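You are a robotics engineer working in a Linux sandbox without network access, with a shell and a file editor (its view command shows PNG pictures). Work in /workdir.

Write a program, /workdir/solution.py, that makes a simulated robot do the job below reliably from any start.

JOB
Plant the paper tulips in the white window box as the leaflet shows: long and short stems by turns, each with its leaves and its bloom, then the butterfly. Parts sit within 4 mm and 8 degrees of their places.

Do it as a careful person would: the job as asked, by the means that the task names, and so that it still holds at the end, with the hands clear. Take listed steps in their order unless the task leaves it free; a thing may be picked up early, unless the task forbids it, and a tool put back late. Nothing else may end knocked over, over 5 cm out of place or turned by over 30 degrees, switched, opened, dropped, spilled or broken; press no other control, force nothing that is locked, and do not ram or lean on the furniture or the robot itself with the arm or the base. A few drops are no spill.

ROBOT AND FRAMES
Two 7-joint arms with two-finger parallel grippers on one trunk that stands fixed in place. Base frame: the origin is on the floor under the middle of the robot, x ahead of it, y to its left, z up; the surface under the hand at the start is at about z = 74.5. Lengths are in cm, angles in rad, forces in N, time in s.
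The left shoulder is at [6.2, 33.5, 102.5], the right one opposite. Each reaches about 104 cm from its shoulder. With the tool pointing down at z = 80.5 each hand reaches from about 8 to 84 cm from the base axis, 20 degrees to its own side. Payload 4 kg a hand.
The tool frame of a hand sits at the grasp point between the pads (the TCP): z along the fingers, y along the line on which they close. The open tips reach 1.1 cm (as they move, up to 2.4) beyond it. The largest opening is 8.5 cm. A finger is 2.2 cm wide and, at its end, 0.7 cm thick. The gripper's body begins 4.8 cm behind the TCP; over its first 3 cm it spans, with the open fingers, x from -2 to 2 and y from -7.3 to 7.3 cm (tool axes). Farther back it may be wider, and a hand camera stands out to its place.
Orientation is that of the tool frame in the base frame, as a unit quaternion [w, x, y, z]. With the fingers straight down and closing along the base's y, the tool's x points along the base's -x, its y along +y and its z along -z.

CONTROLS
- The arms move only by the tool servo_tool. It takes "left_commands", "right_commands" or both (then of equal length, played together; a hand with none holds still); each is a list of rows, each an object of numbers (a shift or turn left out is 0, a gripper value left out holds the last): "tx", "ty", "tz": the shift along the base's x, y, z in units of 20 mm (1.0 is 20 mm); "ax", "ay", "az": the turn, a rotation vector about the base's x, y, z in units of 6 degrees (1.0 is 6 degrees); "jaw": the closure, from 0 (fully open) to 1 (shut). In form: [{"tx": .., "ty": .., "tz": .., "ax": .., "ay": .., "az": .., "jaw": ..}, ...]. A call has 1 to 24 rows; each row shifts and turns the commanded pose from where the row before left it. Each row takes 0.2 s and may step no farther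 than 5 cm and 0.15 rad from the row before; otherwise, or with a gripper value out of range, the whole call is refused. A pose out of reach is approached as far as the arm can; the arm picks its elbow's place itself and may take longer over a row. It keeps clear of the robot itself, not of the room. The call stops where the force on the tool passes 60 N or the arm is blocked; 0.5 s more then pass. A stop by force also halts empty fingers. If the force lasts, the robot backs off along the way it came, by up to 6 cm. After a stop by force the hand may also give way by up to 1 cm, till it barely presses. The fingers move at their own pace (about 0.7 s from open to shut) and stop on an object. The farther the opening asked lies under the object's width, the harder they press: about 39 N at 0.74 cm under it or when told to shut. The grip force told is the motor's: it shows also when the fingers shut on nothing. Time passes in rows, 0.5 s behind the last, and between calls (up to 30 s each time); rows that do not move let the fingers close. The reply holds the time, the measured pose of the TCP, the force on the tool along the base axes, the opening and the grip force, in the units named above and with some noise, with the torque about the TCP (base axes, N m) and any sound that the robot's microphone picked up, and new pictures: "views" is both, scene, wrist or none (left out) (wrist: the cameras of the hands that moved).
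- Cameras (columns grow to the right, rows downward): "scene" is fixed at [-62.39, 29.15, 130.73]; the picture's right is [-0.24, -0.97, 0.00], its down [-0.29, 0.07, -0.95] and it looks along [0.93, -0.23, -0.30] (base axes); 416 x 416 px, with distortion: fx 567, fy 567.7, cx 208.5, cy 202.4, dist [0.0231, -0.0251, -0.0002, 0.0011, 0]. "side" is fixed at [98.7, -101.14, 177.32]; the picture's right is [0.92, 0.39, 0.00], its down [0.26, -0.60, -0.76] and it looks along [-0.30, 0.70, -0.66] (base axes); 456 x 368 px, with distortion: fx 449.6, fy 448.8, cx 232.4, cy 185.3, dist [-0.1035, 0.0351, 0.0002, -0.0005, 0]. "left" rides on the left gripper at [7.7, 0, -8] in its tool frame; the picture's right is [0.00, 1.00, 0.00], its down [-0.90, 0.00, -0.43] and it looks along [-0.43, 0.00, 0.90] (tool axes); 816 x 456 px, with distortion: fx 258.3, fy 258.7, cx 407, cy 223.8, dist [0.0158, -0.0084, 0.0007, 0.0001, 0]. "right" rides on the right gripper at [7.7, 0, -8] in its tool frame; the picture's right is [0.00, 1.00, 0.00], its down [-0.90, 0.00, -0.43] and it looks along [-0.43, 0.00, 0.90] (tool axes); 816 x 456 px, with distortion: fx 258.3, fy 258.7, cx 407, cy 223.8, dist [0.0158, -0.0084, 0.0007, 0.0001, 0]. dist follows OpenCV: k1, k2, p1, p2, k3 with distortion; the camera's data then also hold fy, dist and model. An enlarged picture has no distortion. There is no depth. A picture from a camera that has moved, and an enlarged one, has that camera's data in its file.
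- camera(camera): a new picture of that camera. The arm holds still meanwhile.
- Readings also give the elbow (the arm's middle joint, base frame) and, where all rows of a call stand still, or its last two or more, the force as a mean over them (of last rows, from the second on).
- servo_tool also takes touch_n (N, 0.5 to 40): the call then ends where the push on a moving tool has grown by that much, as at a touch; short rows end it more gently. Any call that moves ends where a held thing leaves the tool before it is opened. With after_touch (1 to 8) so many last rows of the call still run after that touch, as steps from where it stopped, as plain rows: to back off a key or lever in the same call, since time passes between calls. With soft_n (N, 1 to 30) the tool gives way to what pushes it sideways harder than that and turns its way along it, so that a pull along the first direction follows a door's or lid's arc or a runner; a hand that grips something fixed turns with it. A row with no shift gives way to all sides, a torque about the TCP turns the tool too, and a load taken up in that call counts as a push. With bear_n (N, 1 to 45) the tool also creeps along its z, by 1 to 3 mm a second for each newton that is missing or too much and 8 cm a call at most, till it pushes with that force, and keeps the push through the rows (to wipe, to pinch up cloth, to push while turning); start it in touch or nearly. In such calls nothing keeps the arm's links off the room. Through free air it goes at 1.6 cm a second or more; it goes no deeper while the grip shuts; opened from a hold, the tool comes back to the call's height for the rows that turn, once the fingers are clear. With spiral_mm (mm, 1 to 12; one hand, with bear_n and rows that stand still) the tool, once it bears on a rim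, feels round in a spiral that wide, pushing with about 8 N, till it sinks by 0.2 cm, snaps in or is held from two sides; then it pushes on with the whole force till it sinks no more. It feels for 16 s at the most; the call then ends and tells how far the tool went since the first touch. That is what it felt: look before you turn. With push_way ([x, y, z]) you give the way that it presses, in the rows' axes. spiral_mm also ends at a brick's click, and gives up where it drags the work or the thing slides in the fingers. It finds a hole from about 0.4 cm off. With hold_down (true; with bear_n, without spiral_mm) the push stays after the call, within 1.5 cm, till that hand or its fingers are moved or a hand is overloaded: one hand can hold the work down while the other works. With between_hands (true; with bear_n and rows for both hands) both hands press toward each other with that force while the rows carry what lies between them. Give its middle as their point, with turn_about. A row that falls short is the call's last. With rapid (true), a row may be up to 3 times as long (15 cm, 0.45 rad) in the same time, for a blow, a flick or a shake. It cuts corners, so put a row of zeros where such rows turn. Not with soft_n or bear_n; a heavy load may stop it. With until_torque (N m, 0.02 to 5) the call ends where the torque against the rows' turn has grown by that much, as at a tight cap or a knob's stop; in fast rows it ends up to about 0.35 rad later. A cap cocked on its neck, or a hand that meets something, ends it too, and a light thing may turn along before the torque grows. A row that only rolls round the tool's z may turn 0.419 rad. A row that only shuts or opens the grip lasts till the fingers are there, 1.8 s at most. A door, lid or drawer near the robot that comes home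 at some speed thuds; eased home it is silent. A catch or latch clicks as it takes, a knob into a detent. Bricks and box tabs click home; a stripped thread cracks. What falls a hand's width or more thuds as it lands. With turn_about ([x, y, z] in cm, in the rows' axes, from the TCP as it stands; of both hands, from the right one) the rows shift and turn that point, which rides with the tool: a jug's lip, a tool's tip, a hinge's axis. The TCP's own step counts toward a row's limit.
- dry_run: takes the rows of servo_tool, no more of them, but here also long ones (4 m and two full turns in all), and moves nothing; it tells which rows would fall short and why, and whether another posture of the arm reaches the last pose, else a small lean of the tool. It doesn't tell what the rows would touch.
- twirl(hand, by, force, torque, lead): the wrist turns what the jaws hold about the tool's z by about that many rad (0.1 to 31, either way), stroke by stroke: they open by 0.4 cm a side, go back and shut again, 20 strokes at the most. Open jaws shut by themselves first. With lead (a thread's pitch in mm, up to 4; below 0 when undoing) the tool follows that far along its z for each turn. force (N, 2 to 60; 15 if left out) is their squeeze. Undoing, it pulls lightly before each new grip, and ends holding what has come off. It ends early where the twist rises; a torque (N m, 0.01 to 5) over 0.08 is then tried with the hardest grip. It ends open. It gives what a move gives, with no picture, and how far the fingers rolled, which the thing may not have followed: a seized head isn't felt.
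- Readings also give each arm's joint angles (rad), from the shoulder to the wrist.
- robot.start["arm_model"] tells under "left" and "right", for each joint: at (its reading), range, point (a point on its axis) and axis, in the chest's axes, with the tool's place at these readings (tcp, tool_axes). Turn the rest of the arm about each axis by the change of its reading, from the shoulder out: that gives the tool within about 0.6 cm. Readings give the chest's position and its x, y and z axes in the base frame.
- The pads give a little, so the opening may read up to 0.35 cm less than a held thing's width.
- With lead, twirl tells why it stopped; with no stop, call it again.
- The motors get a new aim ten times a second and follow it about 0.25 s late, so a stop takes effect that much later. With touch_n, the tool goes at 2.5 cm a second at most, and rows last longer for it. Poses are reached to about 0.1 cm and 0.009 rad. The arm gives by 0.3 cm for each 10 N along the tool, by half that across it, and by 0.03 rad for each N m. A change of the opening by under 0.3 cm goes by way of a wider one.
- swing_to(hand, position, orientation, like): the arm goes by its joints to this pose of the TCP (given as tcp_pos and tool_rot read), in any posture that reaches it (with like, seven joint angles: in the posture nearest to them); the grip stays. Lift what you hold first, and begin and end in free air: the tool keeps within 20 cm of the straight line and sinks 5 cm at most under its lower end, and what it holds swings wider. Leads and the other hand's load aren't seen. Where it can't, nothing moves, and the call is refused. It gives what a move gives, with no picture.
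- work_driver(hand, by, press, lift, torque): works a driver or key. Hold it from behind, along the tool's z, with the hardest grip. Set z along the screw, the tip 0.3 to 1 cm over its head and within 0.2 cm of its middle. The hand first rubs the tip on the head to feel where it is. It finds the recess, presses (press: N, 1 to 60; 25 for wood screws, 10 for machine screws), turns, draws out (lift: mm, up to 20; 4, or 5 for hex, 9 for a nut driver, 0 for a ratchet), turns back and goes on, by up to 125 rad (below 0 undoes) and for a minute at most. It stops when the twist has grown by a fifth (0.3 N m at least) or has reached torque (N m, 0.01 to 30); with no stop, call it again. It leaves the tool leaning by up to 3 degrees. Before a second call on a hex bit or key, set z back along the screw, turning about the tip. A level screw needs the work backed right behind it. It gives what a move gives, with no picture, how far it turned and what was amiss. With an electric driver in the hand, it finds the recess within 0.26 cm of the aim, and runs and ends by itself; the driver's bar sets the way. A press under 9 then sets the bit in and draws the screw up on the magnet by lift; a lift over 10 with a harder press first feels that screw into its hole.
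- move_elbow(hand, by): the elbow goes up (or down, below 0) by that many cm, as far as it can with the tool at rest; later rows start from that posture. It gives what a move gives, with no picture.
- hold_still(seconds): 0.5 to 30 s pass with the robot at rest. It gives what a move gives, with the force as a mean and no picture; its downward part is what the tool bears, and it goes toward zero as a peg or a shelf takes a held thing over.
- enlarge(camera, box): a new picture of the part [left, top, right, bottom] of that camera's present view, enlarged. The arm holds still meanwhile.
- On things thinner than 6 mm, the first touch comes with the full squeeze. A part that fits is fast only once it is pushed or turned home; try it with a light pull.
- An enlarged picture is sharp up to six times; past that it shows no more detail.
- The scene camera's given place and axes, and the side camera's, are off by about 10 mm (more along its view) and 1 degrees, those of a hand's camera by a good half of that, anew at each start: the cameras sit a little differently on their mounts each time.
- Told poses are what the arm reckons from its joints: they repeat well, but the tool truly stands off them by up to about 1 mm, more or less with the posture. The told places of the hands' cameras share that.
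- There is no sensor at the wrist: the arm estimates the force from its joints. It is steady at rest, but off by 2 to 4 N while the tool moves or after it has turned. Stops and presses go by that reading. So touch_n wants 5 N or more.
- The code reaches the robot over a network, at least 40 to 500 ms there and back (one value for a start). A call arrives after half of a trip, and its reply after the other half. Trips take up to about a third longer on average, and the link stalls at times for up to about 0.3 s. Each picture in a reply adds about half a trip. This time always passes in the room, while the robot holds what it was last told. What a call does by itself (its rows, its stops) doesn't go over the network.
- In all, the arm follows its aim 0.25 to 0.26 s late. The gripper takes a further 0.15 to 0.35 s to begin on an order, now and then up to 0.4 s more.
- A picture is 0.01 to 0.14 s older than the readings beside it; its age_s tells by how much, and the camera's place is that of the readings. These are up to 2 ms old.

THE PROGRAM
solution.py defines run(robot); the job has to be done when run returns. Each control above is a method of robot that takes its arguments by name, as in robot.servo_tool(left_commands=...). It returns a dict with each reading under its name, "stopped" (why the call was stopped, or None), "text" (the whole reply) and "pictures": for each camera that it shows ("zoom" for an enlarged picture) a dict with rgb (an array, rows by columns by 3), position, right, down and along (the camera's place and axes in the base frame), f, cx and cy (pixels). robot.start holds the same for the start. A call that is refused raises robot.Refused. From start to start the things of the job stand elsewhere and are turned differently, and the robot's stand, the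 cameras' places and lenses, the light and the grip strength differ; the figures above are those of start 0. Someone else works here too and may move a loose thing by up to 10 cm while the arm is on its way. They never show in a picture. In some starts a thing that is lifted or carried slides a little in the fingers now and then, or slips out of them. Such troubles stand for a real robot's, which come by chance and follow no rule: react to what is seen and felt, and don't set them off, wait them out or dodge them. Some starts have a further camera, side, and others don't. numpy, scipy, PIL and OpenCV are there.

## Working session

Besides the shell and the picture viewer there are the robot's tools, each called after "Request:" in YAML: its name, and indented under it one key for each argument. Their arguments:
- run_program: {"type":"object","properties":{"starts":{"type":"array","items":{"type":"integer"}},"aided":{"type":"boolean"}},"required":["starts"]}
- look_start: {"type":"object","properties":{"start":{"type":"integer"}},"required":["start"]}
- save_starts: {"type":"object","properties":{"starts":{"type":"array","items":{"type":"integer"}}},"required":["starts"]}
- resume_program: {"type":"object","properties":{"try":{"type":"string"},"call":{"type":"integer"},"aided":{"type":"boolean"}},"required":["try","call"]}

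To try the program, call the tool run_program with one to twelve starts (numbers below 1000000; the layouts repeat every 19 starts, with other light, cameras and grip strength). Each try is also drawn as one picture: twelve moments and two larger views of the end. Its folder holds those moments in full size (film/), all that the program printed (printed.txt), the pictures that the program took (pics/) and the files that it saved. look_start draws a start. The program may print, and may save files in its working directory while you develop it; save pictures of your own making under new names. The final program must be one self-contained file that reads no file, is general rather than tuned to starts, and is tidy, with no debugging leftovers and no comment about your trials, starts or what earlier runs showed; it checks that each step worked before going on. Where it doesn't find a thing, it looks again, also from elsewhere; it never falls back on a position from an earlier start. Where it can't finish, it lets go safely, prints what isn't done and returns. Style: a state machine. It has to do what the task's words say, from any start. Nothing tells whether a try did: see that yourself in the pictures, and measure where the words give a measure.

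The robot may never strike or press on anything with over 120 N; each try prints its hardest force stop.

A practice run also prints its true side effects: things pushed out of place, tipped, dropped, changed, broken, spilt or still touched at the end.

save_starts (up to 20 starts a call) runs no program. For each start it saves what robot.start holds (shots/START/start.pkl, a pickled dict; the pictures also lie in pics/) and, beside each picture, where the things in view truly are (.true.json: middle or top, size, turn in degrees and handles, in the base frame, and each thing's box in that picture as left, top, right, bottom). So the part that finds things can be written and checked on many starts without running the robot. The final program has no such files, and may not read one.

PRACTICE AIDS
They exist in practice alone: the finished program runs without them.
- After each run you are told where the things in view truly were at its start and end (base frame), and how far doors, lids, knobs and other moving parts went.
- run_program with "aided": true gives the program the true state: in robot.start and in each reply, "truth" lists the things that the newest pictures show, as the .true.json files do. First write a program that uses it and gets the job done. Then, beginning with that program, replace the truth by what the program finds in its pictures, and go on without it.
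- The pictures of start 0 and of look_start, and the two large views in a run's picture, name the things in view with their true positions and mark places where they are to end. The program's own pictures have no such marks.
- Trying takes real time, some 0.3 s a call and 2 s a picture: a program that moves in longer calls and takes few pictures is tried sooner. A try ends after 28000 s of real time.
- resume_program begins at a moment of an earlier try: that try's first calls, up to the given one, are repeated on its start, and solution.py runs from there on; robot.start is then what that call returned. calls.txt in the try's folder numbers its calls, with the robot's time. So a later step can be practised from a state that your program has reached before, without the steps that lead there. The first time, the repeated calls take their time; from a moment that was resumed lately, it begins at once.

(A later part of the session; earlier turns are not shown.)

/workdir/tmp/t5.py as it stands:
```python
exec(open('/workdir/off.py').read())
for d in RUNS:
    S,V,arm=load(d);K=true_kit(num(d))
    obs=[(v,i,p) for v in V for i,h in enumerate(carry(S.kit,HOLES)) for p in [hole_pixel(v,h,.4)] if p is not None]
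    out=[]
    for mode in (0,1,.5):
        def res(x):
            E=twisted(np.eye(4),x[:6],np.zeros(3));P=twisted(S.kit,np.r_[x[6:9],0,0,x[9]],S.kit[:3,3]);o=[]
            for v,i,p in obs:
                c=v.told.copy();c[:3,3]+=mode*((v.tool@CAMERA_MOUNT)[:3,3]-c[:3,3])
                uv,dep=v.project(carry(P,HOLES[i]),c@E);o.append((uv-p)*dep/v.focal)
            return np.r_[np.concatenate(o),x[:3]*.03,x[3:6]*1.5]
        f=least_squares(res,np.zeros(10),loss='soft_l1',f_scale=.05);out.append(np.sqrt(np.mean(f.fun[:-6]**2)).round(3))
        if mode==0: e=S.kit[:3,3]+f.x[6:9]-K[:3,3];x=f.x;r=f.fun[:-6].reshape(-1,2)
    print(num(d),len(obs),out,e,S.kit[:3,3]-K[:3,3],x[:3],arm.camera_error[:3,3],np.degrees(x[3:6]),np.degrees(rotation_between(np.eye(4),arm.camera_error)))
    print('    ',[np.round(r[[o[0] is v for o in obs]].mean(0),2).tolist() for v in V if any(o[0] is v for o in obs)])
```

```bash
cd /workdir; cat src/d_arm.py src/e_view.py src/f_box.py
```

```text
# ---------------------------------------------------------------------------------------------
# Moving an arm


class Setback(Exception):
    """A step did not work."""


class Arm:
    def __init__(self, robot, side):
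        self.robot, self.side = robot, side
        self.camera_error = np.eye(4)
        self.calibrated = self.parked = False
        self.read(robot.start)
        self.opening = self.width

    def read(self, reply):
        w, x, y, z = reply[f"{self.side}_tool_rot"]
        self.tool = pose(reply[f"{self.side}_tcp_pos"], Rotation.from_quat([x, y, z, w]).as_matrix())
        self.joints = np.array(reply[f"{self.side}_joint angles"])
        self.width = reply[f"{self.side}_grip_width"]
        self.force = np.array(reply[f"{self.side}_wrist_force"])
        self.stopped = reply.get("stopped")

    def play(self, rows, **options):
        """Runs servo rows; False if they were stopped."""
        for first in range(0, len(rows), 24):
            try:
                self.read(self.robot.servo_tool(**{f"{self.side}_commands": rows[first:first + 24]}, **options))
            except self.robot.Refused as refusal:
                raise Setback(f"the move was refused ({refusal})")
            if self.stopped:
                return False
        return True

    def jaw(self, opening):
        self.opening = float(np.clip(opening, 0, FULL_OPENING))
        return {"jaw": 1 - self.opening / FULL_OPENING}

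    def glide(self, stops, pace=4.0, opening=None, **options):
        """Moves along straight lines through the stops, by pace cm a row."""
        rows = []
        for start, end in zip([self.tool, *stops], stops):
            path = straight_path([start, end], pace, min(0.14, 0.06 * pace))
            shift, swivel = (path[1] - start)[:3, 3] / 2, np.degrees(rotation_between(start, path[1])) / 6
            row = dict(zip(("tx", "ty", "tz", "ax", "ay", "az"), map(float, (*shift, *swivel))))
            rows += [dict(row) for _ in path[1:]] + [{"tx": 0.0}]
        if opening is not None:
            rows[0].update(self.jaw(opening))
        return self.play(rows[:-1], **options)

    def set_fingers(self, opening):
        self.play([self.jaw(opening), {"tx": 0.0}])

    def is_at(self, goal, tolerance=0.6):
        return length((goal - self.tool)[:3, 3]) < tolerance and angle_between(goal, self.tool) < 4 * tolerance

    def settle(self, goal, point, tolerance=0.05):
        """Trims the pose until a point of the tool frame is where the goal pose puts it."""
        for _ in range(4):
            miss = carry(goal, point) - carry(self.tool, point)
            skew = angle_between(goal, self.tool) > 0.7
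            if length(miss * (1, 1, 0.4)) < tolerance and not skew:
                break
            self.glide([goal if skew else moved(self.tool, miss)], pace=1.0)

    def swing(self, goal, joints):
        x, y, z, w = Rotation.from_matrix(goal[:3, :3]).as_quat().tolist()
        try:
            self.read(self.robot.swing_to(hand=self.side, position=goal[:3, 3].tolist(),
                                          orientation=[w, x, y, z], like=joints.tolist()))
        except self.robot.Refused:
            return False
        return not self.stopped

    def posture_for(self, stops):
        """Joint angles at the first stop from which the servo can follow the rest, or None."""
        for near in (self.joints, None):
            for guide in (len(stops) // 2, 0):
                joints, cost, _ = postures(self.side, stops[guide][None], near)
                back = np.isfinite(cost[0]) and follow(self.side, joints[0], straight_path(stops[guide::-1], 2.0))
                if back and follow(self.side, back[0][-1], straight_path(stops, 2.0)):
                    return back[0][-1]
        return None

    def path_is_clear(self, path, obstacles, opening, load, margin):
        """Whether the hand keeps the margin, or near the ends as much as it has there."""
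        gaps = obstacles.hand_gap(path, opening, load)
        come = np.r_[0, np.cumsum(length(np.diff(path[:, :3, 3], axis=0)) + angle_between(path[1:], path[:-1]) / 5)]
        needed = np.minimum(gaps[0] + 0.15 * come, gaps[-1] + 0.15 * (come[-1] - come)) - 0.3
        return (gaps >= np.minimum(needed, margin)).all()

    def travel(self, goal, obstacles, opening=None, load=None, then=()):
        """Goes to the goal by a clear way, in a posture that can go on through the poses in then."""
        self.parked = False
        widest = self.width if opening is None else max(opening, self.width)
        for _ in range(3):
            if any(self.try_way(way, obstacles, widest, opening, load, then) for way in self.ways_to(goal)):
                if self.stopped:
                    raise Setback(f"stopped on the way ({self.stopped})")
                if self.is_at(goal):
                    return
        raise Setback("no clear way")

    def ways_to(self, goal):
        """Ways from here to the goal, the lowest first: where it leaves, where it arrives, and how."""
        here = self.tool
        high = max(here[2, 3], goal[2, 3])
        yield here, goal, goal, "servo"
        for rise, how in [*product((0, 4, 9), ("servo",)), *product((0, 5, 10, 16, 24), ("swing", "servo"))]:
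            yield moved(here, (high + rise - here[2, 3]) * Z), moved(goal, (high + rise - goal[2, 3]) * Z), goal, how

    def try_way(self, way, obstacles, widest, opening, load, then):
        """Takes the way if it is clear and the joints can follow; tells whether it did."""
        leave, arrive, goal, how = way
        if how == "servo":
            path = straight_path([self.tool, leave, arrive, goal], 1.5)
            if not self.path_is_clear(path, obstacles, widest, load, 1.5):
                return False
            onward = straight_path([goal, *then], 2.0)
            track = follow(self.side, self.joints, [*path, *onward])
            if not track or obstacles.arm_gap(np.vstack([path, onward]), track[1]).min() < 1:
                return False
            best = postures(self.side, goal[None])
            if length(track[1][len(path)] - best[2][0]) > 18 or joint_strain(track[0][len(path)]) > best[1][0] + 1:
                return False
            self.glide(self.distinct([leave, arrive, goal]), opening=opening)
            return True
        rising = straight_path([self.tool, leave], 1.5)
        first, last = follow(self.side, self.joints, rising), self.posture_for([arrive, goal, *then])
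        if not first or last is None:
            return False
        frames = [arm_frames(self.side, joints) for joints in np.linspace(first[0][-1], last, 40)]
        arc, elbows = np.array([f[0] for f in frames]), np.array([f[2][3] for f in frames])
        path = np.vstack([rising, arc, straight_path([arrive, goal], 1.5)])
        if not self.path_is_clear(path, obstacles, widest, load, 2.5) or obstacles.arm_gap(arc, elbows).min() < 2:
            return False
        if not self.is_at(leave) and not self.glide([leave]):
            return True
        if not self.swing(arrive, last):
            return bool(self.stopped)
        self.glide([goal], opening=opening)
        return True

    def distinct(self, stops):
        """The stops without those that repeat the pose before them."""
        kept = [end for start, end in zip([self.tool, *stops], stops) if not np.allclose(start, end, atol=0.01)]
        return kept or stops[-1:]

    def photograph(self, target=None, span=None):
        """A view of the hand camera: all of it, or enlarged to span cm round a target."""
        width, middle = 816, np.array([408, 228])
        if target is not None:
            x, y, depth = carry(inverse(self.tool @ CAMERA_MOUNT @ self.camera_error), target)
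            width = np.clip(258 * span * 816 / 456 / depth, 140, 816)
            middle = middle + 258 * np.array([x, y]) / depth
        half = np.array([width, width * 456 / 816]) / 2
        middle = np.clip(middle, half, (816, 456) - half)
        box = np.round([*(middle - half), *(middle + half)]).astype(int).tolist()
        return View(self.robot.enlarge(camera=self.side, box=box)["pictures"]["zoom"], self)


# ---------------------------------------------------------------------------------------------
# Pictures

# The range of hue in degrees, of saturation, and the least brightness.
COLOURS = {
    "red": (-8, 11, 0.5, 1, 0), "orange": (11, 33, 0.55, 1, 0), "yellow": (35, 65, 0.58, 1, 0),
    "green": (70, 150, 0.25, 1, 0), "blue": (170, 228, 0.2, 1, 0.25), "purple": (245, 295, 0.25, 1, 0),
    "pink": (300, 352, 0.25, 1, 0), "wood": (24, 50, 0.18, 0.5, 0.45),
}


class View:
    """One picture of a hand camera."""

    def __init__(self, picture, arm):
        self.rgb, self.arm, self.opening = picture["rgb"], arm, arm.width
        self.focal, self.centre = picture["f"], np.array([picture["cx"], picture["cy"]])
        self.told = frame(picture["position"], picture["down"], picture["along"])
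        self.size = np.array(self.rgb.shape[1::-1])
        self.masks = {}

    @property
    def tool(self):
        return self.told @ inverse(CAMERA_MOUNT)

    @property
    def camera(self):
        return self.told @ self.arm.camera_error

    @property
    def eye(self):
        return self.camera[:3, 3]

    def project(self, points, camera=None):
        """The pixels and depths of points."""
        local = carry(inverse(self.camera if camera is None else camera), points)
        depth = np.maximum(local[..., 2], 0.5)
        return self.centre + self.focal * local[..., :2] / depth[..., None], depth

    def contains(self, pixels, border=0):
        return ((pixels >= border) & (pixels <= self.size - 1 - border)).all(-1)

    def on_level(self, pixels, height):
        """The points at this height that show at these pixels."""
        rays = np.c_[(pixels - self.centre) / self.focal, np.ones(len(pixels))] @ self.camera[:3, :3].T
        return self.eye + rays * (height - self.eye[2]) / np.minimum(rays[:, 2:], -1e-3)

    def mask(self, colour):
        """Which pixels have this colour."""
        if not self.masks:
            smooth = cv2.GaussianBlur(self.rgb.astype(np.float32) / 255, (0, 0), 0.5)
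            hue, saturation, value = cv2.split(cv2.cvtColor(smooth, cv2.COLOR_RGB2HSV))
            for name, (first, last, palest, fullest, darkest) in COLOURS.items():
                self.masks[name] = (((hue - first) % 360 < last - first) & (saturation * value > 0.06)
                                    & (saturation > palest) & (saturation <= fullest) & (value > darkest))
        return self.masks[colour]

    def read(self, image, pixels):
        """An image's values at the nearest pixels."""
        columns, rows = np.moveaxis(np.clip(np.round(pixels), 0, self.size - 1).astype(int), -1, 0)
        return image[rows, columns]

    def shows(self, points, screens):
        """Whether points lie in the picture, with neither the hand nor a screen before them."""
        to_tool = inverse(self.tool)
        by_hand = hand_shape(round(self.opening, 1)).hide(carry(to_tool, self.eye), carry(to_tool, points), 0.1)
        pixels, depth = self.project(points)
        return self.contains(pixels, 3) & (depth > 3) & ~by_hand & ~screens.hide(self.eye, points, 0.15)

    def hull(self, points):
        """The indices of the points that span their convex outline, in turn, and their pixels."""
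        pixels = self.project(points)[0]
        order = cv2.convexHull(pixels.astype(np.float32), returnPoints=False).ravel()
        return order, pixels[order]

    def cover(self, parts):
        """The pixels that these parts cover or nearly touch."""
        image = np.zeros(self.rgb.shape[:2], np.uint8)
        for part in parts:
            if self.project(part.middle)[1] > part.shape.radius:
                for piece in part.shape.pieces:
                    cv2.fillConvexPoly(image, np.round(self.hull(carry(part.place, piece))[1]).astype(np.int32), 1)
        return cv2.dilate(image, np.ones((5, 5), np.uint8)) > 0

    def edge_offsets(self, pixels, normals, colour, reach):
        """How far along each normal the colour's nearest outer edge lies, in pixels; inf without one."""
        steps = np.arange(-int(reach) - 2, int(reach) + 3)
        inside = self.read(self.mask(colour), pixels[:, None] + steps[:, None] * normals[:, None])
        leaving = inside[:, :-2] & ~inside[:, 1:-1] & ~inside[:, 2:]
        nearest = np.where(leaving, np.abs(steps[:-2] + 0.5), np.inf).argmin(1)
        rough = steps[nearest] + 0.5
        span = np.arange(-2.25, 2.3, 0.5)
        across = (pixels[:, None] + (rough[:, None] + span)[..., None] * normals[:, None]).astype(np.float32)
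        profile = cv2.remap(self.rgb, across[..., 0], across[..., 1], cv2.INTER_LINEAR).astype(float)
        profile -= profile[:, -1:]
        share = (profile * profile[:, :1]).sum(-1) / ((profile[:, :1] ** 2).sum(-1) + 1)
        fine = np.clip(0.5 * np.clip(share, 0, 1).sum(1) - 2.5, -1.2, 1.2)
        return np.where(leaving.any(1) & (length(profile[:, 0]) > 20), rough + fine, np.inf)
# ---------------------------------------------------------------------------------------------
# Finding the window box, and calibrating a hand camera on its holes


def dark_spots(view, radius):
    """Pixels of small dark spots on a brownish ground, the plainest first."""
    rgb = view.rgb.astype(np.float32) + 8
    shade = np.log(rgb.mean(2))
    kernel = cv2.getStructuringElement(cv2.MORPH_ELLIPSE, (2 * int(radius * 1.8) + 3,) * 2)
    depth = cv2.morphologyEx(cv2.GaussianBlur(shade, (0, 0), radius / 2), cv2.MORPH_BLACKHAT, kernel)
    around = cv2.GaussianBlur(rgb, (0, 0), 2 * radius)
    brown = (around[..., 0] > 1.1 * around[..., 2]) & (around[..., 0] > around[..., 1])
    rows, columns = np.nonzero((depth == cv2.dilate(depth, kernel)) & (depth > 0.12) & brown)
    order = np.argsort(-depth[rows, columns])[:120]
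    return np.c_[columns, rows][order].astype(float)


def find_kit(view):
    """The kit's frame, from a row of six dark spots; None if the view shows no such row."""
    level = SURFACE_HEIGHT + MAT_THICKNESS + SOIL_LEVEL
    spots = view.on_level(dark_spots(view, 0.5 * view.focal / (view.eye[2] - level)), level)
    spots = spots[length(spots - view.eye) < 110]
    best, least = None, 0.35
    if len(spots) < len(HOLES):
        return None
    tree = cKDTree(spots)
    for first, last in combinations(spots, 2):
        if abs(length(last - first) / HOLES[-1, 0] - 1) < 0.12:
            if np.cross(Z, last - first) @ first < 0:
                first, last = last, first
            miss = tree.query(first + HOLES[:, :1] / HOLES[-1, 0] * (last - first))[0].max()
            if miss < least:
                best, least = frame(first - SOIL_LEVEL * Z, np.cross(Z, last - first), Z), miss
    return best


def hole_pixel(view, hole, reach):
    """The middle of the round dark hole that shows within reach cm of its expected place, or None."""
    pixel, depth = view.project(hole)
    scale = view.focal / depth
    half = int((reach + 1.0) * scale) + 2
    if not view.contains(pixel, half):
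        return None
    corner = np.round(pixel).astype(int) - half
    patch = view.rgb[corner[1]:corner[1] + 2 * half + 1, corner[0]:corner[0] + 2 * half + 1].astype(np.float32)
    shade = cv2.GaussianBlur(patch.mean(2), (0, 0), 0.6)
    rim = carry(pose(hole), round_piece((0.5, 0)))
    spread = np.cov((view.project(rim)[0] - pixel).T, bias=True) * 2
    offsets = np.indices(shade.shape)[::-1].reshape(2, -1).T

    def radii(middle):
        away = offsets - middle
        return np.sqrt((away @ np.linalg.inv(spread) * away).sum(1)).reshape(shade.shape)

    smooth = cv2.GaussianBlur(shade, (0, 0), 0.25 * scale)
    contrast = smooth / (cv2.GaussianBlur(np.minimum(shade, np.median(shade)), (0, 0), 0.9 * scale) + 1)
    middle = offsets[np.where(length(offsets - half) < reach * scale, contrast.ravel(), 9).argmin()].astype(float)
    for _ in range(4):
        radius = radii(middle)
        ring, core = shade[(radius > 1.35) & (radius < 1.9)], shade[radius < 0.6]
        if len(core) < 3 or np.median(core) > 0.75 * np.median(ring):
            return None
        ground, dark = np.median(ring), np.median(core)
        weights = np.clip(2 * (ground - shade) / (ground - dark) - 0.5, 0, 1) * (radius < 1.45)
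        middle = weights.ravel() @ offsets / weights.sum()
    fill = weights.sum() / (np.pi * np.sqrt(np.linalg.det(spread)))
    plain = np.percentile(np.abs(ring - ground), 90) < 0.6 * (ground - dark)
    return corner + middle if plain and 0.5 < fill < 1.4 else None


def calibrate(arm, views, kit):
    """Fits the camera's true seat on the hand, and the kit's frame, to the holes in the views."""
    def unpack(values):
        place = twisted(kit, np.r_[values[6:9], 0, 0, values[9]], kit[:3, 3])
        return twisted(np.eye(4), values[:6], np.zeros(3)), place

    def misses(values):
        error, place = unpack(values)
        result = [values[:3] / 0.6, values[3:6] / 0.012, values[10:] / 0.03]
        for view, slack, found in zip(views, values[10:].reshape(-1, 3), sightings):
            camera = moved(view.told @ error, slack)
            result += [(view.project(carry(place, HOLES[i]), camera)[0] - pixel) / 0.25 for i, pixel in found]
        return np.concatenate(result)

    values, place = np.zeros(10 + 3 * len(views)), kit
    for reach in (2.0, 0.8, 0.4):
        pixels = [[hole_pixel(view, hole, reach) for hole in carry(place, HOLES)] for view in views]
        sightings = [[(i, pixel) for i, pixel in enumerate(row) if pixel is not None] for row in pixels]
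        if sum(len(found) >= 3 for found in sightings) < 4:
            raise Setback("too few views of the holes")
        fit = least_squares(misses, values, loss="soft_l1", f_scale=1.5)
        values = fit.x
        arm.camera_error, place = unpack(values)
    if np.median(np.abs(fit.fun[len(values) - 4:])) > 2:
        raise Setback("the views of the holes disagree")
    arm.calibrated = True
    return place


def looking_at(target, distance, heading, dip):
    """The tool pose whose camera looks at the target from a distance, by heading and dip in degrees."""
    camera = turn(Z, heading) @ turn(Y, dip) @ frame(-distance * X, -Z, X)
    return moved(camera, target) @ inverse(CAMERA_MOUNT)


def vantages(arm, target, distance, obstacles, earlier=(), screens=None):
    """Reachable tool poses for a view of the target, best first: unlike the earlier views, and near."""
    options = product((distance, 1.25 * distance), range(0, 360, 20), (45, 55, 65, 78, 90))
    tools = np.array([looking_at(target, *option) for option in options])
    _, cost, elbows = postures(arm.side, tools)
    tools, cost, elbows = (values[np.isfinite(cost)] for values in (tools, cost, elbows))
    if not len(tools):
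        return []
    cameras = tools @ CAMERA_MOUNT
    clear = (obstacles.hand_gap(tools, 3.0) > 2.5) & (obstacles.arm_gap(tools, elbows) > 3)
    if screens is not None:
        clear &= ~screens.hide(target, cameras[:, :3, 3])
    cost += length(cameras[:, :3, 3] - target) / distance + angle_between(tools, arm.tool) / 250
    for view in earlier:
        apart = np.degrees(np.arccos(np.clip(-cameras[:, :3, 2] @ unit(view.eye - target), -1, 1)))
        cost += np.maximum(50 - apart, 0) / 14
    return list(tools[clear][np.argsort(cost[clear])])
```

```bash
cd /workdir; cat src/g_fit.py
```

```text
# ---------------------------------------------------------------------------------------------
# Fitting a part's shape to pictures


def outline(view, shape, place):
    """Points on the shape's outline in a view, their outward normals, and the piece of each."""
    scale = view.focal / view.project(carry(place, shape.middle))[1]
    points, normals, owners, hulls = [], [], [], []
    for index, piece in enumerate(shape.pieces):
        corners = carry(place, piece)
        order, pixels = view.hull(corners)
        sides = np.roll(pixels, -1, 0) - pixels
        outward = unit(sides[:, ::-1] * (1, -1))
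        ends = np.cumsum(length(sides))
        marks = np.linspace(0, ends[-1], int(np.clip(ends[-1] / scale / 0.25, 4, 200)), endpoint=False) + 0.01
        side = np.minimum(np.searchsorted(ends, marks), len(ends) - 1)
        left = ((ends[side] - marks) / (length(sides)[side] + 1e-9))[:, None]
        points.append(left * corners[order[side]] + (1 - left) * corners[np.roll(order, -1)[side]])
        normals.append(outward[side])
        owners.append(np.full(len(side), index))
        hulls.append((outward, (outward * pixels).sum(1)))
    points, normals, owners = map(np.concatenate, (points, normals, owners))
    beyond = view.project(points)[0] + 1.5 * normals
    free = np.all([(beyond @ outward.T - limits).max(1) > 0 for outward, limits in hulls], axis=0)
    return points[free], normals[free], owners[free]


@dataclass
class Tally:
    """How many points of an outline lie on an edge, how many do not, and what share of it shows."""
    agreeing: int
    failing: int
    shown: float

    @property
    def confirms(self):
        return self.shown > 0.2 and self.agreeing > 1.5 * self.failing

    @property
    def refutes(self):
        return self.shown > 0.3 and self.agreeing < 0.7 * self.failing


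class Sight:
    """What one view can tell of one part."""

    def __init__(self, view, part, place, scene):
        self.view, self.part, self.screens = view, part, scene.screens()
        depth = view.project(carry(place, part.shape.middle))[1]
        self.clutter = view.cover(other for other in scene.located(but=[part])
                                  if other.colour == part.colour or view.project(other.middle)[1] < depth)

    def edges(self, place, reach):
        """The outline's points that show, their normals, the offsets in cm of the edges seen beside
        them, the blur of these in cm, and the share of the outline that shows."""
        view, part = self.view, self.part
        points, normals, owners = outline(view, part.shape, place)
        pixels, depth = view.project(points)
        shown = view.shows(points, self.screens) & ~view.read(self.clutter, pixels)
        points, normals, owners, pixels, depth = (v[shown] for v in (points, normals, owners, pixels, depth))
        scale, offsets = view.focal / depth, np.full(len(points), np.inf)
        wooden = (owners == 0) & (part.shape is BUTTERFLY)
        for colour, some in (("wood", wooden), (part.colour, ~wooden)):
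            if some.any():
                offsets[some] = view.edge_offsets(pixels[some], normals[some], colour, reach * scale.mean())
        return points, normals, offsets / scale, 0.25 / scale + 0.002 * depth + 0.01, shown.sum() / max(len(shown), 1)

    def tally(self, place, slack=0.05):
        _, _, offsets, blur, shown = self.edges(place, 0.4 + slack)
        agreeing = int((np.abs(offsets) < slack + 1.5 * blur).sum())
        return Tally(agreeing, len(offsets) - agreeing, shown)

    def equations(self, place, reach, within):
        """Weighted rows that tie a small motion, in the frame within, to the edges."""
        points, normals, offsets, blur, _ = self.edges(place, reach)
        found = np.isfinite(offsets)
        points, normals, offsets, blur = (v[found] for v in (points, normals, offsets, blur))
        local = carry(inverse(self.view.camera), points)
        ways = np.c_[normals, -(normals * local[:, :2]).sum(1) / local[:, 2]] @ self.view.camera[:3, :3].T
        ways = ways @ within[:3, :3]
        weights = 0.35 / blur / (1 + (offsets / np.maximum(0.4 * reach, 2 * blur)) ** 2)
        return np.c_[ways, np.cross(carry(inverse(within), points), ways), offsets] * weights[:, None]


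@dataclass
class Guess:
    """An expected place, with the spread of its shifts (cm) and turns (degrees) in some frame."""
    place: np.ndarray
    within: np.ndarray
    spread: tuple = (2, 2, 2, 40, 40, 40)


def fit_place(sights, guess, reaches, start=None):
    """The place at which a part's outline best lies on the edges in all the views."""
    place = guess.place if start is None else start
    stiffness = 1 / np.r_[guess.spread[:3], np.radians(guess.spread[3:])]
    for reach in reaches:
        within = place @ inverse(guess.place) @ guess.within
        change = inverse(guess.within) @ within
        stray = np.r_[change[:3, 3], rotation_between(np.eye(4), change)]
        rows = np.vstack([np.c_[np.diag(stiffness), -stray * stiffness], np.diag([2, 2, 2, 6, 6, 6, 0])[:6],
                          *(sight.equations(place, reach, within) for sight in sights)])
        step = np.linalg.lstsq(rows[:, :6], rows[:, 6], rcond=None)[0]
        place = within @ twisted(np.eye(4), step, np.zeros(3)) @ inverse(within) @ place
    return place


def resting_guess(part, place, scene):
    """What to expect of a part near this place: that it stands in a hole, stands upright, or neither."""
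    if part.shape in STEMS and place[2, 2] < 0:
        place = place @ part.shape.symmetries[-1]
    upright = frame(place[:3, 3], scene.kit[:3, 1] if part.shape in STEMS else place[:3, 1], Z)
    holes = carry(scene.kit, np.vstack([HOLES, RACK_HOLES]))
    nearest = length(holes[:, :2] - carry(place, part.shape.core * Z)[:2]).argmin()
    if part.shape in RODS and place[2, 2] > 0.9 and length((holes[nearest] - place[:3, 3])[:2]) < 2.2:
        foot = holes[nearest] - (HOLE_DEPTH if nearest < len(HOLES) else RACK_LEVEL) * Z
        return Guess(pose(foot, upright[:3, :3]), pose(holes[nearest]), (0.1, 0.1, 0.12, 2, 2, 40))
    if place[2, 2] > 0.99 and place[2, 3] < scene.kit[2, 3] + 0.5:
        return Guess(upright, upright, (2, 2, 2, 0.4, 0.4, 40))
    return Guess(place, pose(carry(place, part.shape.middle)))


def refit(part, place, sights, scene):
    """The part's place by these sights, starting from a rough one."""
    for reaches in ((0.9, 0.7, 0.5, 0.4), (0.3, 0.2, 0.15, 0.15)):
        place = fit_place(sights, resting_guess(part, place, scene), reaches)
    return place


def witnesses(sights, place):
    """The views that confirm a place, and how many more points of the outlines agree than disagree."""
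    tallies = [sight.tally(place) for sight in sights]
    views = [sight.view for sight, tally in zip(sights, tallies) if tally.confirms]
    return views, sum(tally.agreeing - tally.failing for tally in tallies)


def spread_of(views, point):
    """The widest angle between the lines of sight to a point, in degrees."""
    rays = unit(np.reshape([view.eye - point for view in views], (-1, 3)))
    return np.degrees(np.arccos(np.clip((rays @ rays.T).min(initial=1), -1, 1)))


# ---------------------------------------------------------------------------------------------
# Searching for parts

CELL = 0.5
SEARCH_CORNER, SEARCH_CELLS = np.array([-33, -31, -4.5]), np.array([204, 132, 60])


@lru_cache(maxsize=None)
def all_turns():
    """Orientations about 20 degrees apart."""
    return np.array([turn(Z, heading) @ turn(Y, tilt) @ turn(Z, spin)
                     for tilt in range(10, 180, 20) for spin in range(0, 360, 20)
                     for heading in np.linspace(0, 360, round(18 * np.sin(np.radians(tilt))), endpoint=False)])


class ColourHull:
    """The cells of space that have a colour in two views or more, and lack it in hardly any."""

    def __init__(self, views, colour, scene):
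        self.views, self.grid = views, scene.kit @ pose(SEARCH_CORNER)
        self.screens, self.solids = scene.screens(), Boxes(scene.fixtures())
        coarse = np.argwhere(np.ones(SEARCH_CELLS // 3)) * 3 + 1
        near = self.holds(self.misses(coarse, colour), 1.2).reshape(SEARCH_CELLS // 3)
        cells = np.argwhere(np.kron(ndimage.binary_dilation(near), np.ones((3, 3, 3), bool)))
        cells = cells[self.solids.gap(self.points(cells)) > -0.3]
        misses = self.misses(cells, colour)
        self.doubt = np.ones(SEARCH_CELLS, np.float32)
        self.doubt[tuple(cells.T)] = (np.nansum(np.minimum(misses, 1), 0) + 0.3) / (np.isfinite(misses).sum(0) + 1)
        cells = cells[self.holds(misses, 0)]
        self.cells = cells[self.screens.gap(self.points(cells)) > 0.7]

    def points(self, cells):
        return carry(self.grid, CELL * cells)

    def misses(self, cells, colour):
        """How far each view has each cell outside the colour, in cm; nan where it cannot tell."""
        result = np.full((len(self.views), len(cells)), np.nan, np.float32)
        for row, view in zip(result, self.views):
            own = view.mask(colour)
            if colour == "blue":
                own = ndimage.binary_closing(own, np.ones((11, 11)))
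            outside = cv2.distanceTransform((~own).astype(np.uint8), cv2.DIST_L2, 3)
            others = np.any([view.mask(name) for name in COLOURS if name not in (colour, "wood")], axis=0)
            others = ndimage.binary_dilation(others) & (outside > 0)
            for first in range(0, len(cells), 8000):
                points = self.points(cells[first:first + 8000])
                pixels, depth = view.project(points)
                known = view.shows(points, self.screens) & ~view.read(others, pixels)
                row[first:first + 8000][known] = (view.read(outside, pixels) * depth / view.focal)[known]
        return result

    @staticmethod
    def holds(misses, slack):
        votes = (misses < 0.2 + slack).sum(0)
        return (votes >= 2) & ((misses > 0.4 + slack).sum(0) <= votes // 5)

    def take_lump(self, known):
        """The largest connected group of cells that no known part accounts for; None if there is none."""
        for part in known:
            skin = cKDTree(carry(part.place, part.shape.skin))
            self.cells = self.cells[skin.query(self.points(self.cells), distance_upper_bound=1.2)[0] > 1.2]
        filled = np.zeros(SEARCH_CELLS, bool)
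        filled[tuple(self.cells.T)] = True
        labels = ndimage.label(filled, np.ones((3, 3, 3)))[0][tuple(self.cells.T)]
        largest = labels == np.bincount(labels, minlength=1).argmax()
        return self.cells[largest] if largest.sum() >= 12 else None

    def discard(self, lump):
        self.cells = self.cells[cKDTree(lump).query(self.cells)[0] > 0]

    def places(self, shape, lump, turns, count):
        """Different places for a shape in a lump, with these turns, at which it best keeps within the colour."""
        origins, probes = lump[np.argsort(self.doubt[tuple(lump.T)], kind="stable")[:400]], shape.points
        if shape is BUTTERFLY:
            origins = np.round(lump.mean(0)).astype(int) + np.array(list(product((-1, 0, 1), (-1, 0, 1), range(-2, 3))))
            probes = probes[probes[:, 1] > 0.45]
        probes = probes[::len(probes) // 40 + 1] - shape.core
        strides = np.array(self.doubt.strides) // self.doubt.itemsize
        offsets = np.round(carry(turns, probes) / CELL).astype(int) @ strides
        cost = np.array([self.doubt.take(origin + offsets, mode="clip").mean(1) for origin in origins @ strides])
        places, cost = moved(turns, CELL * origins[cost.argmin(0)]) @ pose(-shape.core), cost.min(0)
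        if shape is BUTTERFLY:
            stick = carry(places, line((0, 0, 0.5), (0, 0, 9), 1.3)).reshape(-1, 3) / CELL
            misses = np.nan_to_num(np.minimum(self.misses(stick, "wood"), 1), nan=0.3).mean(0)
            cost += 0.3 * (misses + (self.solids.gap(self.points(stick)) < 0)).reshape(len(places), -1).mean(1)
        found = []
        for place in self.grid @ places[np.argsort(cost)[:200]]:
            if len(found) < count and all(shape.distance(place, other) > 0.5 * shape.radius for other in found):
                found.append(place)
        return found

    def starts(self, shape, lump):
        """Likely places for a shape in a lump: at rest on a table, or leaning anyhow."""
        count = 9 if shape is BUTTERFLY else 1 if shape in STEMS else 2
        resting = [self.places(shape, lump, np.array(turns_about_z(36)) @ rest, count) for rest in shape.rests]
        return sum(resting, []) + self.places(shape, lump, all_turns(), count + 1)


@dataclass
class Match:
    score: float = 0
    place: np.ndarray = None
    views: list = field(default_factory=list)


def match_from(part, start, views, scene):
    sights = [Sight(view, part, start, scene) for view in views]
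    place = refit(part, start, sights, scene)
    confirming, score = witnesses(sights, place)
    return Match(score, place, confirming)


def best_match(part, starts, points, views, scene):
    """The best fit, from these starts near some points, that views from different sides confirm."""
    def evidence(view):
        pixels, depth = view.project(points)
        return (view.read(view.mask(part.colour), pixels) & view.contains(pixels)).sum() * (view.focal / depth.mean()) ** 0.3

    plainest = sorted(views, key=evidence)[-3:]
    sights = [Sight(view, part, starts[0], scene) for view in plainest]
    places = [fit_place(sights, resting_guess(part, start, scene), (1.2, 0.9, 0.7, 0.5, 0.3)) for start in starts]
    places.sort(key=lambda place: -witnesses(sights, place)[1])
    best = max((match_from(part, place, views, scene) for place in places[:3]), key=lambda match: match.score)
    if part.shape not in STEMS:
        spun = [match_from(part, best.place @ turn(Z, angle), views, scene) for angle in (-35, 35)]
        best = max(best, *spun, key=lambda match: match.score)
    in_the_open = Boxes(scene.fixtures()).gap(carry(best.place, part.shape.middle)) > 0
    return best if in_the_open and best.score > 40 and spread_of(best.views, points.mean(0)) > 12 else Match()


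def search(scene, views):
    """Locates those missing parts that show in two or more of the views."""
    for colour in dict.fromkeys(part.colour for part in scene.missing()):
        hull = ColourHull(views, colour, scene)
        for _ in range(16 if colour == "green" else 3):
            lump = hull.take_lump(scene.located())
            wanted = {part.name: part for part in scene.missing() if part.colour == colour}
            if lump is None or not wanted:
                break
            matches = {part: best_match(part, hull.starts(part.shape, lump), hull.points(lump), views, scene)
                       for part in wanted.values()}
            part, match = max(matches.items(), key=lambda item: item[1].score)
            part.place, part.views = match.place, match.views
            if part.place is None:
                hull.discard(lump)
```

```bash
cd /workdir; cat src/h_plan.py; cat off.py; cat t5.py; cat dev_tail1.py
```

```text
# ---------------------------------------------------------------------------------------------
# Grips, and routes that bring a part to its goal

STAND_OFF = 5.5


@dataclass(eq=False)
class Grip:
    """A way to hold a part: the tool's pose in the part's frame, and the width between the pads."""
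    hold: np.ndarray
    width: float
    cost: float = 0
    for_planting: bool = True

    @property
    def opening(self):
        return round(self.width + 1.2, 1)


def pinches(shape, contact, depth, width, cost, for_planting=True):
    """The grips at a contact frame, with the finger tips depth beyond it, that the shape itself allows."""
    tool = backed(contact, tip_reach(width) - depth)
    grips = [Grip(tool @ side, width, cost, for_planting) for side in turns_about_z(2)]
    ways_in = [np.array([backed(grip.hold, distance) for distance in (0, 1.5, 3, 4.5)]) for grip in grips]
    return [grip for grip, way in zip(grips, ways_in) if cloud_gap(hand_shape(grip.opening), way, shape.skin).min() > 0.25]


def leaning(spot, tilt, heading=0):
    """A contact frame that closes along x. Its fingers point down, leaning toward y by tilt degrees."""
    return pose(spot) @ turn(Z, heading) @ turn(X, tilt) @ frame((0, 0, 0), X, -Z)


def rod_depth(tilt, inset):
    """The depth at which the pads' leading corner is inset beyond a rod's axis."""
    return (inset - PAD_WIDTH / 2 * abs(np.cos(np.radians(tilt)))) / np.sin(np.radians(tilt))


@lru_cache(maxsize=None)
def grips_for(shape):
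    options = []
    if shape in STEMS:
        top = shape.corners[:, 2].max()
        options += [(leaning((0, 0, top - 1.5), tilt), 1.2, 1.0, tilt / 60) for tilt in (0, 15, 30, 45, 60, 90)]
        options += [(leaning((0, 0, top - below), tilt), rod_depth(tilt, 0.38), 1.0, 2.5 + abs(tilt - 90) / 30)
                    for below in (2.5, 5) for tilt in (45, 65, 90)]
    elif shape is BUTTERFLY:
        options += [(leaning((0, 0, height), tilt, heading), rod_depth(tilt, inset), 0.8, cost + abs(tilt - 80) / 80)
                    for height, inset, cost in ((5.4, 1.3, 0), (5.0, 0.7, 0.5), (5.6, 0.38, 1.2), (3.0, 0.7, 2))
                    for tilt in (35, 50, 70, 90, 115) for heading in range(0, 360, 15)]
    elif shape is BLOOM:
        options += [(leaning((0, 0, 2.2), tilt), 0.7, 3.55, abs(tilt - 45) / 70) for tilt in range(0, 181, 15)]
    else:
        options += [(leaning((0, -1.67, 4.43), tilt, heading), 0.9, 2.55, abs(tilt - 50) / 60 + abs(heading) / 8, not heading)
                    for tilt in (0, 15, 30, 42, 55, 68, 80, 90) for heading in (0, -13, 13, -26, 26)]
        blade = frame((0, 2.3, 5.1), (0, 0.93, -0.365), (0, -0.365, -0.93))
        options += [(blade @ turn(Y, swing), 1.0, 0.7, 1.5) for swing in range(-90, 91, 15)]
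        options += [(blade @ turn(Y, sign * swing), rod_depth(swing, 0.85), 0.7, 2)
                    for sign in (-1, 1) for swing in (45, 60, 75, 90)]
        options += [(leaning((0, 0, 1.3), tilt), 0.6, 2.05, 1, False) for tilt in range(90, 181, 15)]
        for tilt, (height, width) in product((105, 120, 135, 142, 150, 158), ((1.7, 2.65), (2.5, 3.3))):
            depth = rod_depth(tilt, 0.5)
            options.append((leaning((0, 0, height + depth / np.cos(np.radians(tilt))), tilt, 90), depth, width, 2, False))
    return [grip for option in options for grip in pinches(shape, *option)]


@dataclass(eq=False)
class Station:
    """A place for a part, how far above it the part is free of all else, and the cost of using it."""
    place: np.ndarray
    rise: float
    cost: float = 0

    @classmethod
    def at(cls, place, shape, obstacles, cost=0):
        rises = np.arange(1.5, 19, 0.5)
        gaps = obstacles.gap(carry(place, shape.points) + rises[:, None, None] * Z).min(1)
        return cls(place, rises[(gaps >= min(1.1, gaps.max())).argmax()], cost)


def tool_costs(arms, tools, rises, opening, obstacles):
    """What it costs each arm to come to each tool pose along the fingers, and to rise from it."""
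    gap, cost = np.full(len(tools), 2.0), np.zeros((len(arms), len(tools)))
    stops = [tools, backed(tools, STAND_OFF), moved(tools, rises[:, None] * Z), backed(tools, STAND_OFF / 2)]
    stops += [moved(tools, share * rises[:, None] * Z) for share in (0.25, 0.5, 0.75)]
    for number, stop in enumerate(stops):
        for some in np.array_split(np.flatnonzero(np.isfinite(cost).any(0)), len(tools) // 3000 + 1):
            gap[some] = np.minimum(gap[some], obstacles.hand_gap(stop[some], opening))
            cost[:, gap < 0.25] = np.inf
            some = some[gap[some] >= 0.25]
            for row, arm in zip(cost, arms if number < 3 and len(some) else ()):
                _, strain, elbows = postures(arm.side, stop[some])
                row[some] += np.where(obstacles.arm_gap(stop[some], elbows) > 1.5, strain / 4, np.inf)
    return cost + np.maximum(1.4 - gap, 0) ** 2 * 1.5


def access(arms, shape, stations, grips, obstacles):
    """Tool poses by station, grip and symmetry, and each arm's cost for them."""
    holds = shape.symmetries @ np.array([grip.hold for grip in grips])[:, None]
    tools = np.array([station.place for station in stations])[:, None, None] @ holds
    rises, openings, _ = np.meshgrid([s.rise for s in stations], [g.opening for g in grips], holds[0, :, 0, 0], indexing="ij")
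    cost = np.full((len(arms), *rises.shape), np.inf)
    for opening in np.unique(openings):
        some = (openings == opening) & (tools[..., 2, 2] < 0.2)
        keys = np.round(np.c_[tools[some].reshape(-1, 16), rises[some]] + 1e-4, 2)
        _, first, again = np.unique(keys, axis=0, return_index=True, return_inverse=True)
        cost[:, some] = tool_costs(arms, tools[some][first], rises[some][first], opening, obstacles)[:, again.ravel()]
    return tools, cost


def free_spots(scene, obstacles, count):
    """Roomy spots on the mat, in front of the box and beside it."""
    spots = np.array([(x, y, 0) for x in np.arange(-9, 47) for y in np.arange(-17.5, 4)])
    room = obstacles.tree.query(carry(scene.kit, spots + 2.5 * Z))[0]
    room = np.minimum(room, Boxes([block(*WINDOW_BOX)]).gap(spots + Z) - 1)
    merit = np.minimum(room, 6.5) - length(carry(scene.kit, spots) - (55, -15, 75)) / 15 - np.maximum(-13 - spots[:, 1], 0) / 4
    chosen = []
    for index in np.argsort(-merit):
        if room[index] > 2.8 and len(chosen) < count and all(length(spots[index] - spot) > 9 for spot in chosen):
            chosen.append(spots[index])
    return chosen


def way_stations(scene, shape, obstacles):
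    """Places where a part can be put down to be gripped anew."""
    places = []
    if shape in RODS:
        feet = [*(RACK_HOLES[[0, 2, 5]] - RACK_LEVEL * Z), *([HOLES[-1] - HOLE_DEPTH * Z] * (shape is BUTTERFLY))]
        spins = turns_about_z(24 if shape is BUTTERFLY else 1)
        places += [(pose(foot) @ spin, 1.5) for foot in feet for spin in spins]
    for spot, (number, rest) in product(free_spots(scene, obstacles, 4), enumerate(shape.rests)):
        if number or shape not in RODS:
            resting = moved(rest, -carry(rest, shape.middle) * (1, 1, 0) - carry(rest, shape.corners)[:, 2].min() * Z)
            places += [(pose(spot) @ spin @ resting, 3 if number else 0) for spin in turns_about_z(8 if number else 12)]
    others = cKDTree(np.vstack([np.full(3, 1e3), *(carry(part.place, part.shape.skin) for part in scene.located())]))
    stations = []
    for place, cost in places:
        points = carry(scene.kit @ place, shape.points)
        above = points[points[:, 2] > scene.kit[2, 3] + (SOIL_LEVEL + 1 if place[2, 2] > 0.99 and shape in RODS else 0.8)]
        if min(obstacles.gap(above).min(initial=9), obstacles.tree.query(points)[0].min()) > 0.7:
            stations.append(Station.at(scene.kit @ place, shape, obstacles, 4 + cost))
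    return stations


class Route:
    """The ways to bring a part to a goal: at once, or with stops to grip it anew."""

    def __init__(self, scene, arms, part, goal):
        self.scene, self.arms, self.part, self.shape = scene, arms, part, part.shape
        self.obstacles, self.grips = scene.obstacles(but=[part]), grips_for(part.shape)
        self.goal = Station.at(goal, self.shape, self.obstacles)
        self.grip_costs = np.array([[grip.cost + arm.reluctance for grip in self.grips] for arm in arms])

    def access(self, stations, grips=None, arms=None):
        return access(arms or self.arms, self.shape, stations, grips or self.grips, self.obstacles)

    @cached_property
    def direct(self):
        """The cost of planting at once, by arm and grip."""
        fit = [grip.for_planting for grip in self.grips]
        return np.where(fit, self.access([self.goal])[1][:, 0].min(-1), np.inf)

    @cached_property
    def detours(self):
        """The way stations, the cost of going on from each, and the cost by arm and grip of going by them."""
        stations = way_stations(self.scene, self.shape, self.obstacles)
        if not stations:
            return [], np.empty(0), self.direct
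        visit, onward = self.access(stations)[1].min(-1), self.direct
        for _ in range(2):
            leave = (visit + (self.grip_costs + onward)[:, None]).min((0, 2)) + [station.cost for station in stations]
            onward = np.minimum(self.direct, (visit + leave[:, None]).min(1))
        return stations, leave, onward

    def picks(self, place, roundabout):
        """The ways to pick the part up from a place, best first."""
        station = Station.at(place, self.shape, self.obstacles)
        tools, cost = self.access([station])
        cost = cost[:, 0] + self.grip_costs[..., None]
        total = cost + self.direct[..., None]
        if roundabout and np.isfinite(cost).any():
            total = cost + self.detours[2][..., None]
        best = np.unravel_index(np.argsort(total, axis=None)[:min(np.isfinite(total).sum(), 12)], total.shape)
        return [Pick(total[a, g, s], self.arms[a], tools[0, g, s], self.grips[g], station.rise) for a, g, s in zip(*best)]

    def drops(self, arm, grip):
        """The stations to put the held part at, each with a tool pose, best first."""
        def options(stations, onward, count):
            tools, cost = self.access(stations, [grip], [arm])
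            total = cost[0, :, 0] + np.c_[onward] + angle_between(tools[:, 0], arm.tool) / 200
            best = np.unravel_index(np.argsort(total, axis=None)[:min(np.isfinite(total).sum(), count)], total.shape)
            return [(stations[i], tools[i, 0, s]) for i, s in zip(*best)]

        if grip.for_planting:
            yield from options([self.goal], [0], 6)
        if self.detours[0]:
            yield from options(self.detours[0], np.minimum(self.detours[1], 99), 8)


@dataclass
class Pick:
    cost: float
    arm: Arm
    tool: np.ndarray
    grip: Grip
    rise: float


@dataclass
class Task:
    """One step of the leaflet: a part of this name at this hole."""
    name: str
    hole: int

    def goal(self, scene):
        """Where the part belongs; None while its stem is not planted."""
        hole = scene.kit @ pose(HOLES[self.hole])
        if self.name.endswith("stem"):
            return moved(hole, -HOLE_DEPTH * Z)
        if self.name == "butterfly":
            return moved(hole, -HOLE_DEPTH * Z) @ turn(Z, 180)
        top = stem_top(scene, self.hole)
        if top is None:
            return None
        return hole if self.name == "leaf pair" else pose(top - SOCKET_DEPTH * Z, hole[:3, :3])


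def stem_top(scene, hole):
    """The upper end of the stem that stands in this hole, or None."""
    foot = carry(scene.kit, HOLES[hole] - HOLE_DEPTH * Z)
    for part in scene.located():
        if part.shape in STEMS and length(part.place[:3, 3] - foot) < 0.8 and part.place[2, 2] > 0.98:
            return carry(part.place, 2 * part.shape.core)
    return None


TASKS = [
    *(Task("long stem", hole) for hole in (0, 2, 4)), *(Task("short stem", hole) for hole in (1, 3)),
    *(Task("leaf pair", hole) for hole in range(5)),
    *(Task(f"{BLOOM_ORDER[hole]} bloom", hole) for hole in (1, 3, 0, 2, 4)), Task("butterfly", 5),
]
import glob,pickle,json,time,sys,types
exec(''.join(open(f).read() for f in sorted(glob.glob('/workdir/src/[a-z]_*.py'))))
np.set_printoptions(precision=2,suppress=True,linewidth=190)
def truth(s):
    T={}
    for f in glob.glob(f'/workdir/shots/{s%19}/pics/*.true.json'):
        for t in json.load(open(f))['things']: T[(t['name'],tuple(t['centre']))]=t
    return list(T.values())
def true_kit(s):
    st=[t for t in truth(s) if t['name']=='short paper stem'];yaw=st[0]['yaw'];R=turn(Z,yaw)
    c=np.mean([t['centre'] for t in st],0);c[2]=75.4
    return moved(R,c+carry(R,(14,14,0)))
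def mkviews(L,arm):
    V=[]
    for d in L:
        v=View.__new__(View);v.__dict__.update({k:x for k,x in d.items() if k!='tool'});v.arm=arm;v.masks={};V.append(v)
    return V
def load(d,cal=True):
    arm=types.SimpleNamespace(camera_error=np.eye(4),side='right')
    V=mkviews(pickle.load(open(d+'/wide.pkl','rb')),arm);S=Scene();S.kit=find_kit(V[0])
    if cal and S.kit is not None: S.kit=calibrate(arm,V,S.kit)
    return S,V,arm
RUNS=[d for d in sorted(glob.glob('/workdir/runs/01[01]_*')) if not d.endswith(('t10','t14'))]
def num(d): return int(d.split('start')[-1])
def save(name,ims,cols,scale=1.0):
    ims=[cv2.resize(np.ascontiguousarray(i[...,::-1]),None,fx=scale,fy=scale,interpolation=cv2.INTER_AREA if scale<1 else cv2.INTER_CUBIC) for i in ims]
    H=max(i.shape[0] for i in ims);W=max(i.shape[1] for i in ims);M=np.zeros(((len(ims)+cols-1)//cols*H,cols*W,3),np.uint8)
    for k,i in enumerate(ims): M[k//cols*H:k//cols*H+i.shape[0],k%cols*W:k%cols*W+i.shape[1]]=i
    cv2.imwrite('/workdir/tmp/'+name,M)
def true_parts(s):
    out=[]
    for t in truth(s):
        n=t['name'];sh=LONG_STEM if 'long' in n else SHORT_STEM if 'short' in n else LEAF if 'leaf' in n else BLOOM if 'tulip' in n else BUTTERFLY
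        col='green' if sh in (LONG_STEM,SHORT_STEM,LEAF) else n.split()[0]
        P=moved(turn(Z,t['yaw']),np.array(t['centre'])-t['size'][2]/2*Z) if t['tilt']<5 else None
        p=Part(n,sh,col,P);p.t=t;out.append(p)
    return out
def sil(v,shape,P,pieces=None):
    m=np.zeros(v.rgb.shape[:2],np.uint8)
    for pc in (pieces or shape.pieces):
        cv2.fillConvexPoly(m,cv2.convexHull(np.round(v.project(carry(P,pc))[0]*16).astype(np.int32)),1,shift=4)
    return m
def found(d):
    S,V,arm=load(d);S.kit,pl=pickle.load(open(f'/workdir/tmp/found{num(d)}.pkl','rb'))
    for p,P in zip(S.parts,pl): p.place=P
    return S,V,arm
def crop(v,S,p,P,c=None,span=9,px=220,masks=True):
    c=carry(P,p.shape.middle) if c is None else c
    q,dep=v.project(c);h=span*v.focal/dep;k=px/2/h
    if not v.contains(q,-10): return None
    M=np.array([[k,0,px/2-k*q[0]],[0,k,px/2-k*q[1]]]);im=cv2.warpAffine(v.rgb,M,(px,px),flags=cv2.INTER_CUBIC)
    if masks:
        m=cv2.warpAffine((v.mask(p.colour)*255+v.mask('wood')*(p.shape is BUTTERFLY)*120).astype(np.uint8),M,(px,px),flags=cv2.INTER_NEAREST)
    if P is not None:
        si=Sight(v,p,P,S);pts,n,o,b,sh=si.edges(P,.45)
        for a,oo,bb in zip(v.project(pts)[0]@M[:,:2].T+M[:,2],o,b): cv2.circle(im,tuple(np.round(a).astype(int).tolist()),1,(255,255,255) if abs(oo)<.05+1.5*bb else (255,0,0),-1)
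        t=si.tally(P);cv2.putText(im,'%d/%d %.2f'%(t.agreeing,t.failing,t.shown),(2,12),0,.45,(255,255,0),1)
    return np.vstack([im,np.dstack([m]*3)]) if masks else im
exec(open('off.py').read())
print([len(grips_for(s)) for s in (LONG_STEM,LEAF,BLOOM,BUTTERFLY)])
def desc(T,S):
    z=S.kit[:3,:3].T@T[:3,2];return 'tilt %d az %d'%(np.degrees(np.arccos(-z[2])),np.degrees(np.arctan2(z[1],z[0])))
for d in RUNS[int(sys.argv[1])::2]:
    S,V,arm=found(d);print('==',num(d))
    arms=[types.SimpleNamespace(side='right',reluctance=0,tool=np.eye(4)),types.SimpleNamespace(side='left',reluctance=5,tool=np.eye(4))]
    done=[]
    for t in TASKS:
        t0=time.process_time();g=t.goal(S);opts=[]
        RS=[Route(S,arms,p,g) for p in S.located(but=done) if p.name==t.name]
        for ra in (False,True):
            for R in RS:
                pk=R.picks(R.part.place,ra)
                if pk: opts.append((pk[0].cost,R.part,R,pk[0]))
                if ra and pk: break
            if opts and min(o[0] for o in opts)<6: break
        if not opts: print(t,'NONE');continue
        c,p,R,pk=min(opts,key=lambda o:o[0]);pk.arm.tool=pk.tool
        st,T=next(R.drops(pk.arm,pk.grip))
        if c>3 or time.process_time()-t0>3 or pk.arm.side=='left' or st is not R.goal or t.name=='butterfly':
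            print('  ',t.name,t.hole,'%.1f'%c,pk.arm.side,carry(inverse(S.kit),p.middle).round(),'w',pk.grip.width,desc(pk.tool,S),'rise',pk.rise,'->',desc(T,S),'goal' if st is R.goal else (carry(inverse(S.kit),st.place[:3,3]).round(),round(st.place[2,2],1)),'%.1fs'%(time.process_time()-t0))
        p.place=g;done.append(p)

import pickle, time, sys
np.set_printoptions(precision=2,suppress=True,linewidth=170)
def dump(views,name):
    pickle.dump([dict(rgb=v.rgb,tool=v.tool,opening=v.opening,focal=v.focal,centre=v.centre,told=v.told,size=v.size,side=v.arm.side) for v in views],open(name,'wb'))
def hand_pose(pos,heading,tilt):
    return moved(turn(Z,heading)@turn(Y,-tilt)@turn(X,180),pos)
def run(robot):
    A,B=Arm(robot,'right'),Arm(robot,'left');S=Scene()
    B.glide([moved(B.tool,(114-B.tool[2,3])*Z)]);A.glide([moved(A.tool,(114-A.tool[2,3])*Z)])
    B.glide([moved(B.tool,np.array([24,52,114])-B.tool[:3,3])])
    A.travel(hand_pose((58,-16,114),15,30),S.obstacles(),opening=2.0)
    v=A.photograph();V=[v];Zs=[]
    S.kit=find_kit(v);print('kit',S.kit is not None and (S.kit[:3,3],np.degrees(np.arctan2(S.kit[1,0],S.kit[0,0]))),v.size,v.focal,v.centre)
    if S.kit is None: dump(V,'wide.pkl');return
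    ob=S.obstacles(keep_above=18)
    for u in (-10,8,26,44):
        tg=carry(S.kit,(u,-5,2));got=[]
        for k in range(2):
            for T in vantages(A,tg,30,ob,got+V[-3:-len(got) or None][:0])[:4]:
                t0=time.process_time()
                try: A.travel(T,ob)
                except Setback as e: print('setback',e);continue
                got.append(A.photograph());V.append(got[-1])
                print(u,carry(inverse(S.kit),got[-1].eye),A.joints,(inverse(A.tool)@got[-1].told)[:3,3],round(time.process_time()-t0,2));break
        if u==8: Zs.append(A.photograph(carry(S.kit@LEAFLET[2],(13.6,0,15)),34))
        if u==44: Zs.append(A.photograph(carry(S.kit,(60,0,0)),40))
    dump(V,'wide.pkl');dump(Zs,'zoom.pkl')
    S.kit=calibrate(A,V,S.kit);print('kit',S.kit[:3,3],np.degrees(np.arctan2(S.kit[1,0],S.kit[0,0])),A.camera_error[:3,3],np.degrees(rotation_between(np.eye(4),A.camera_error)))
```

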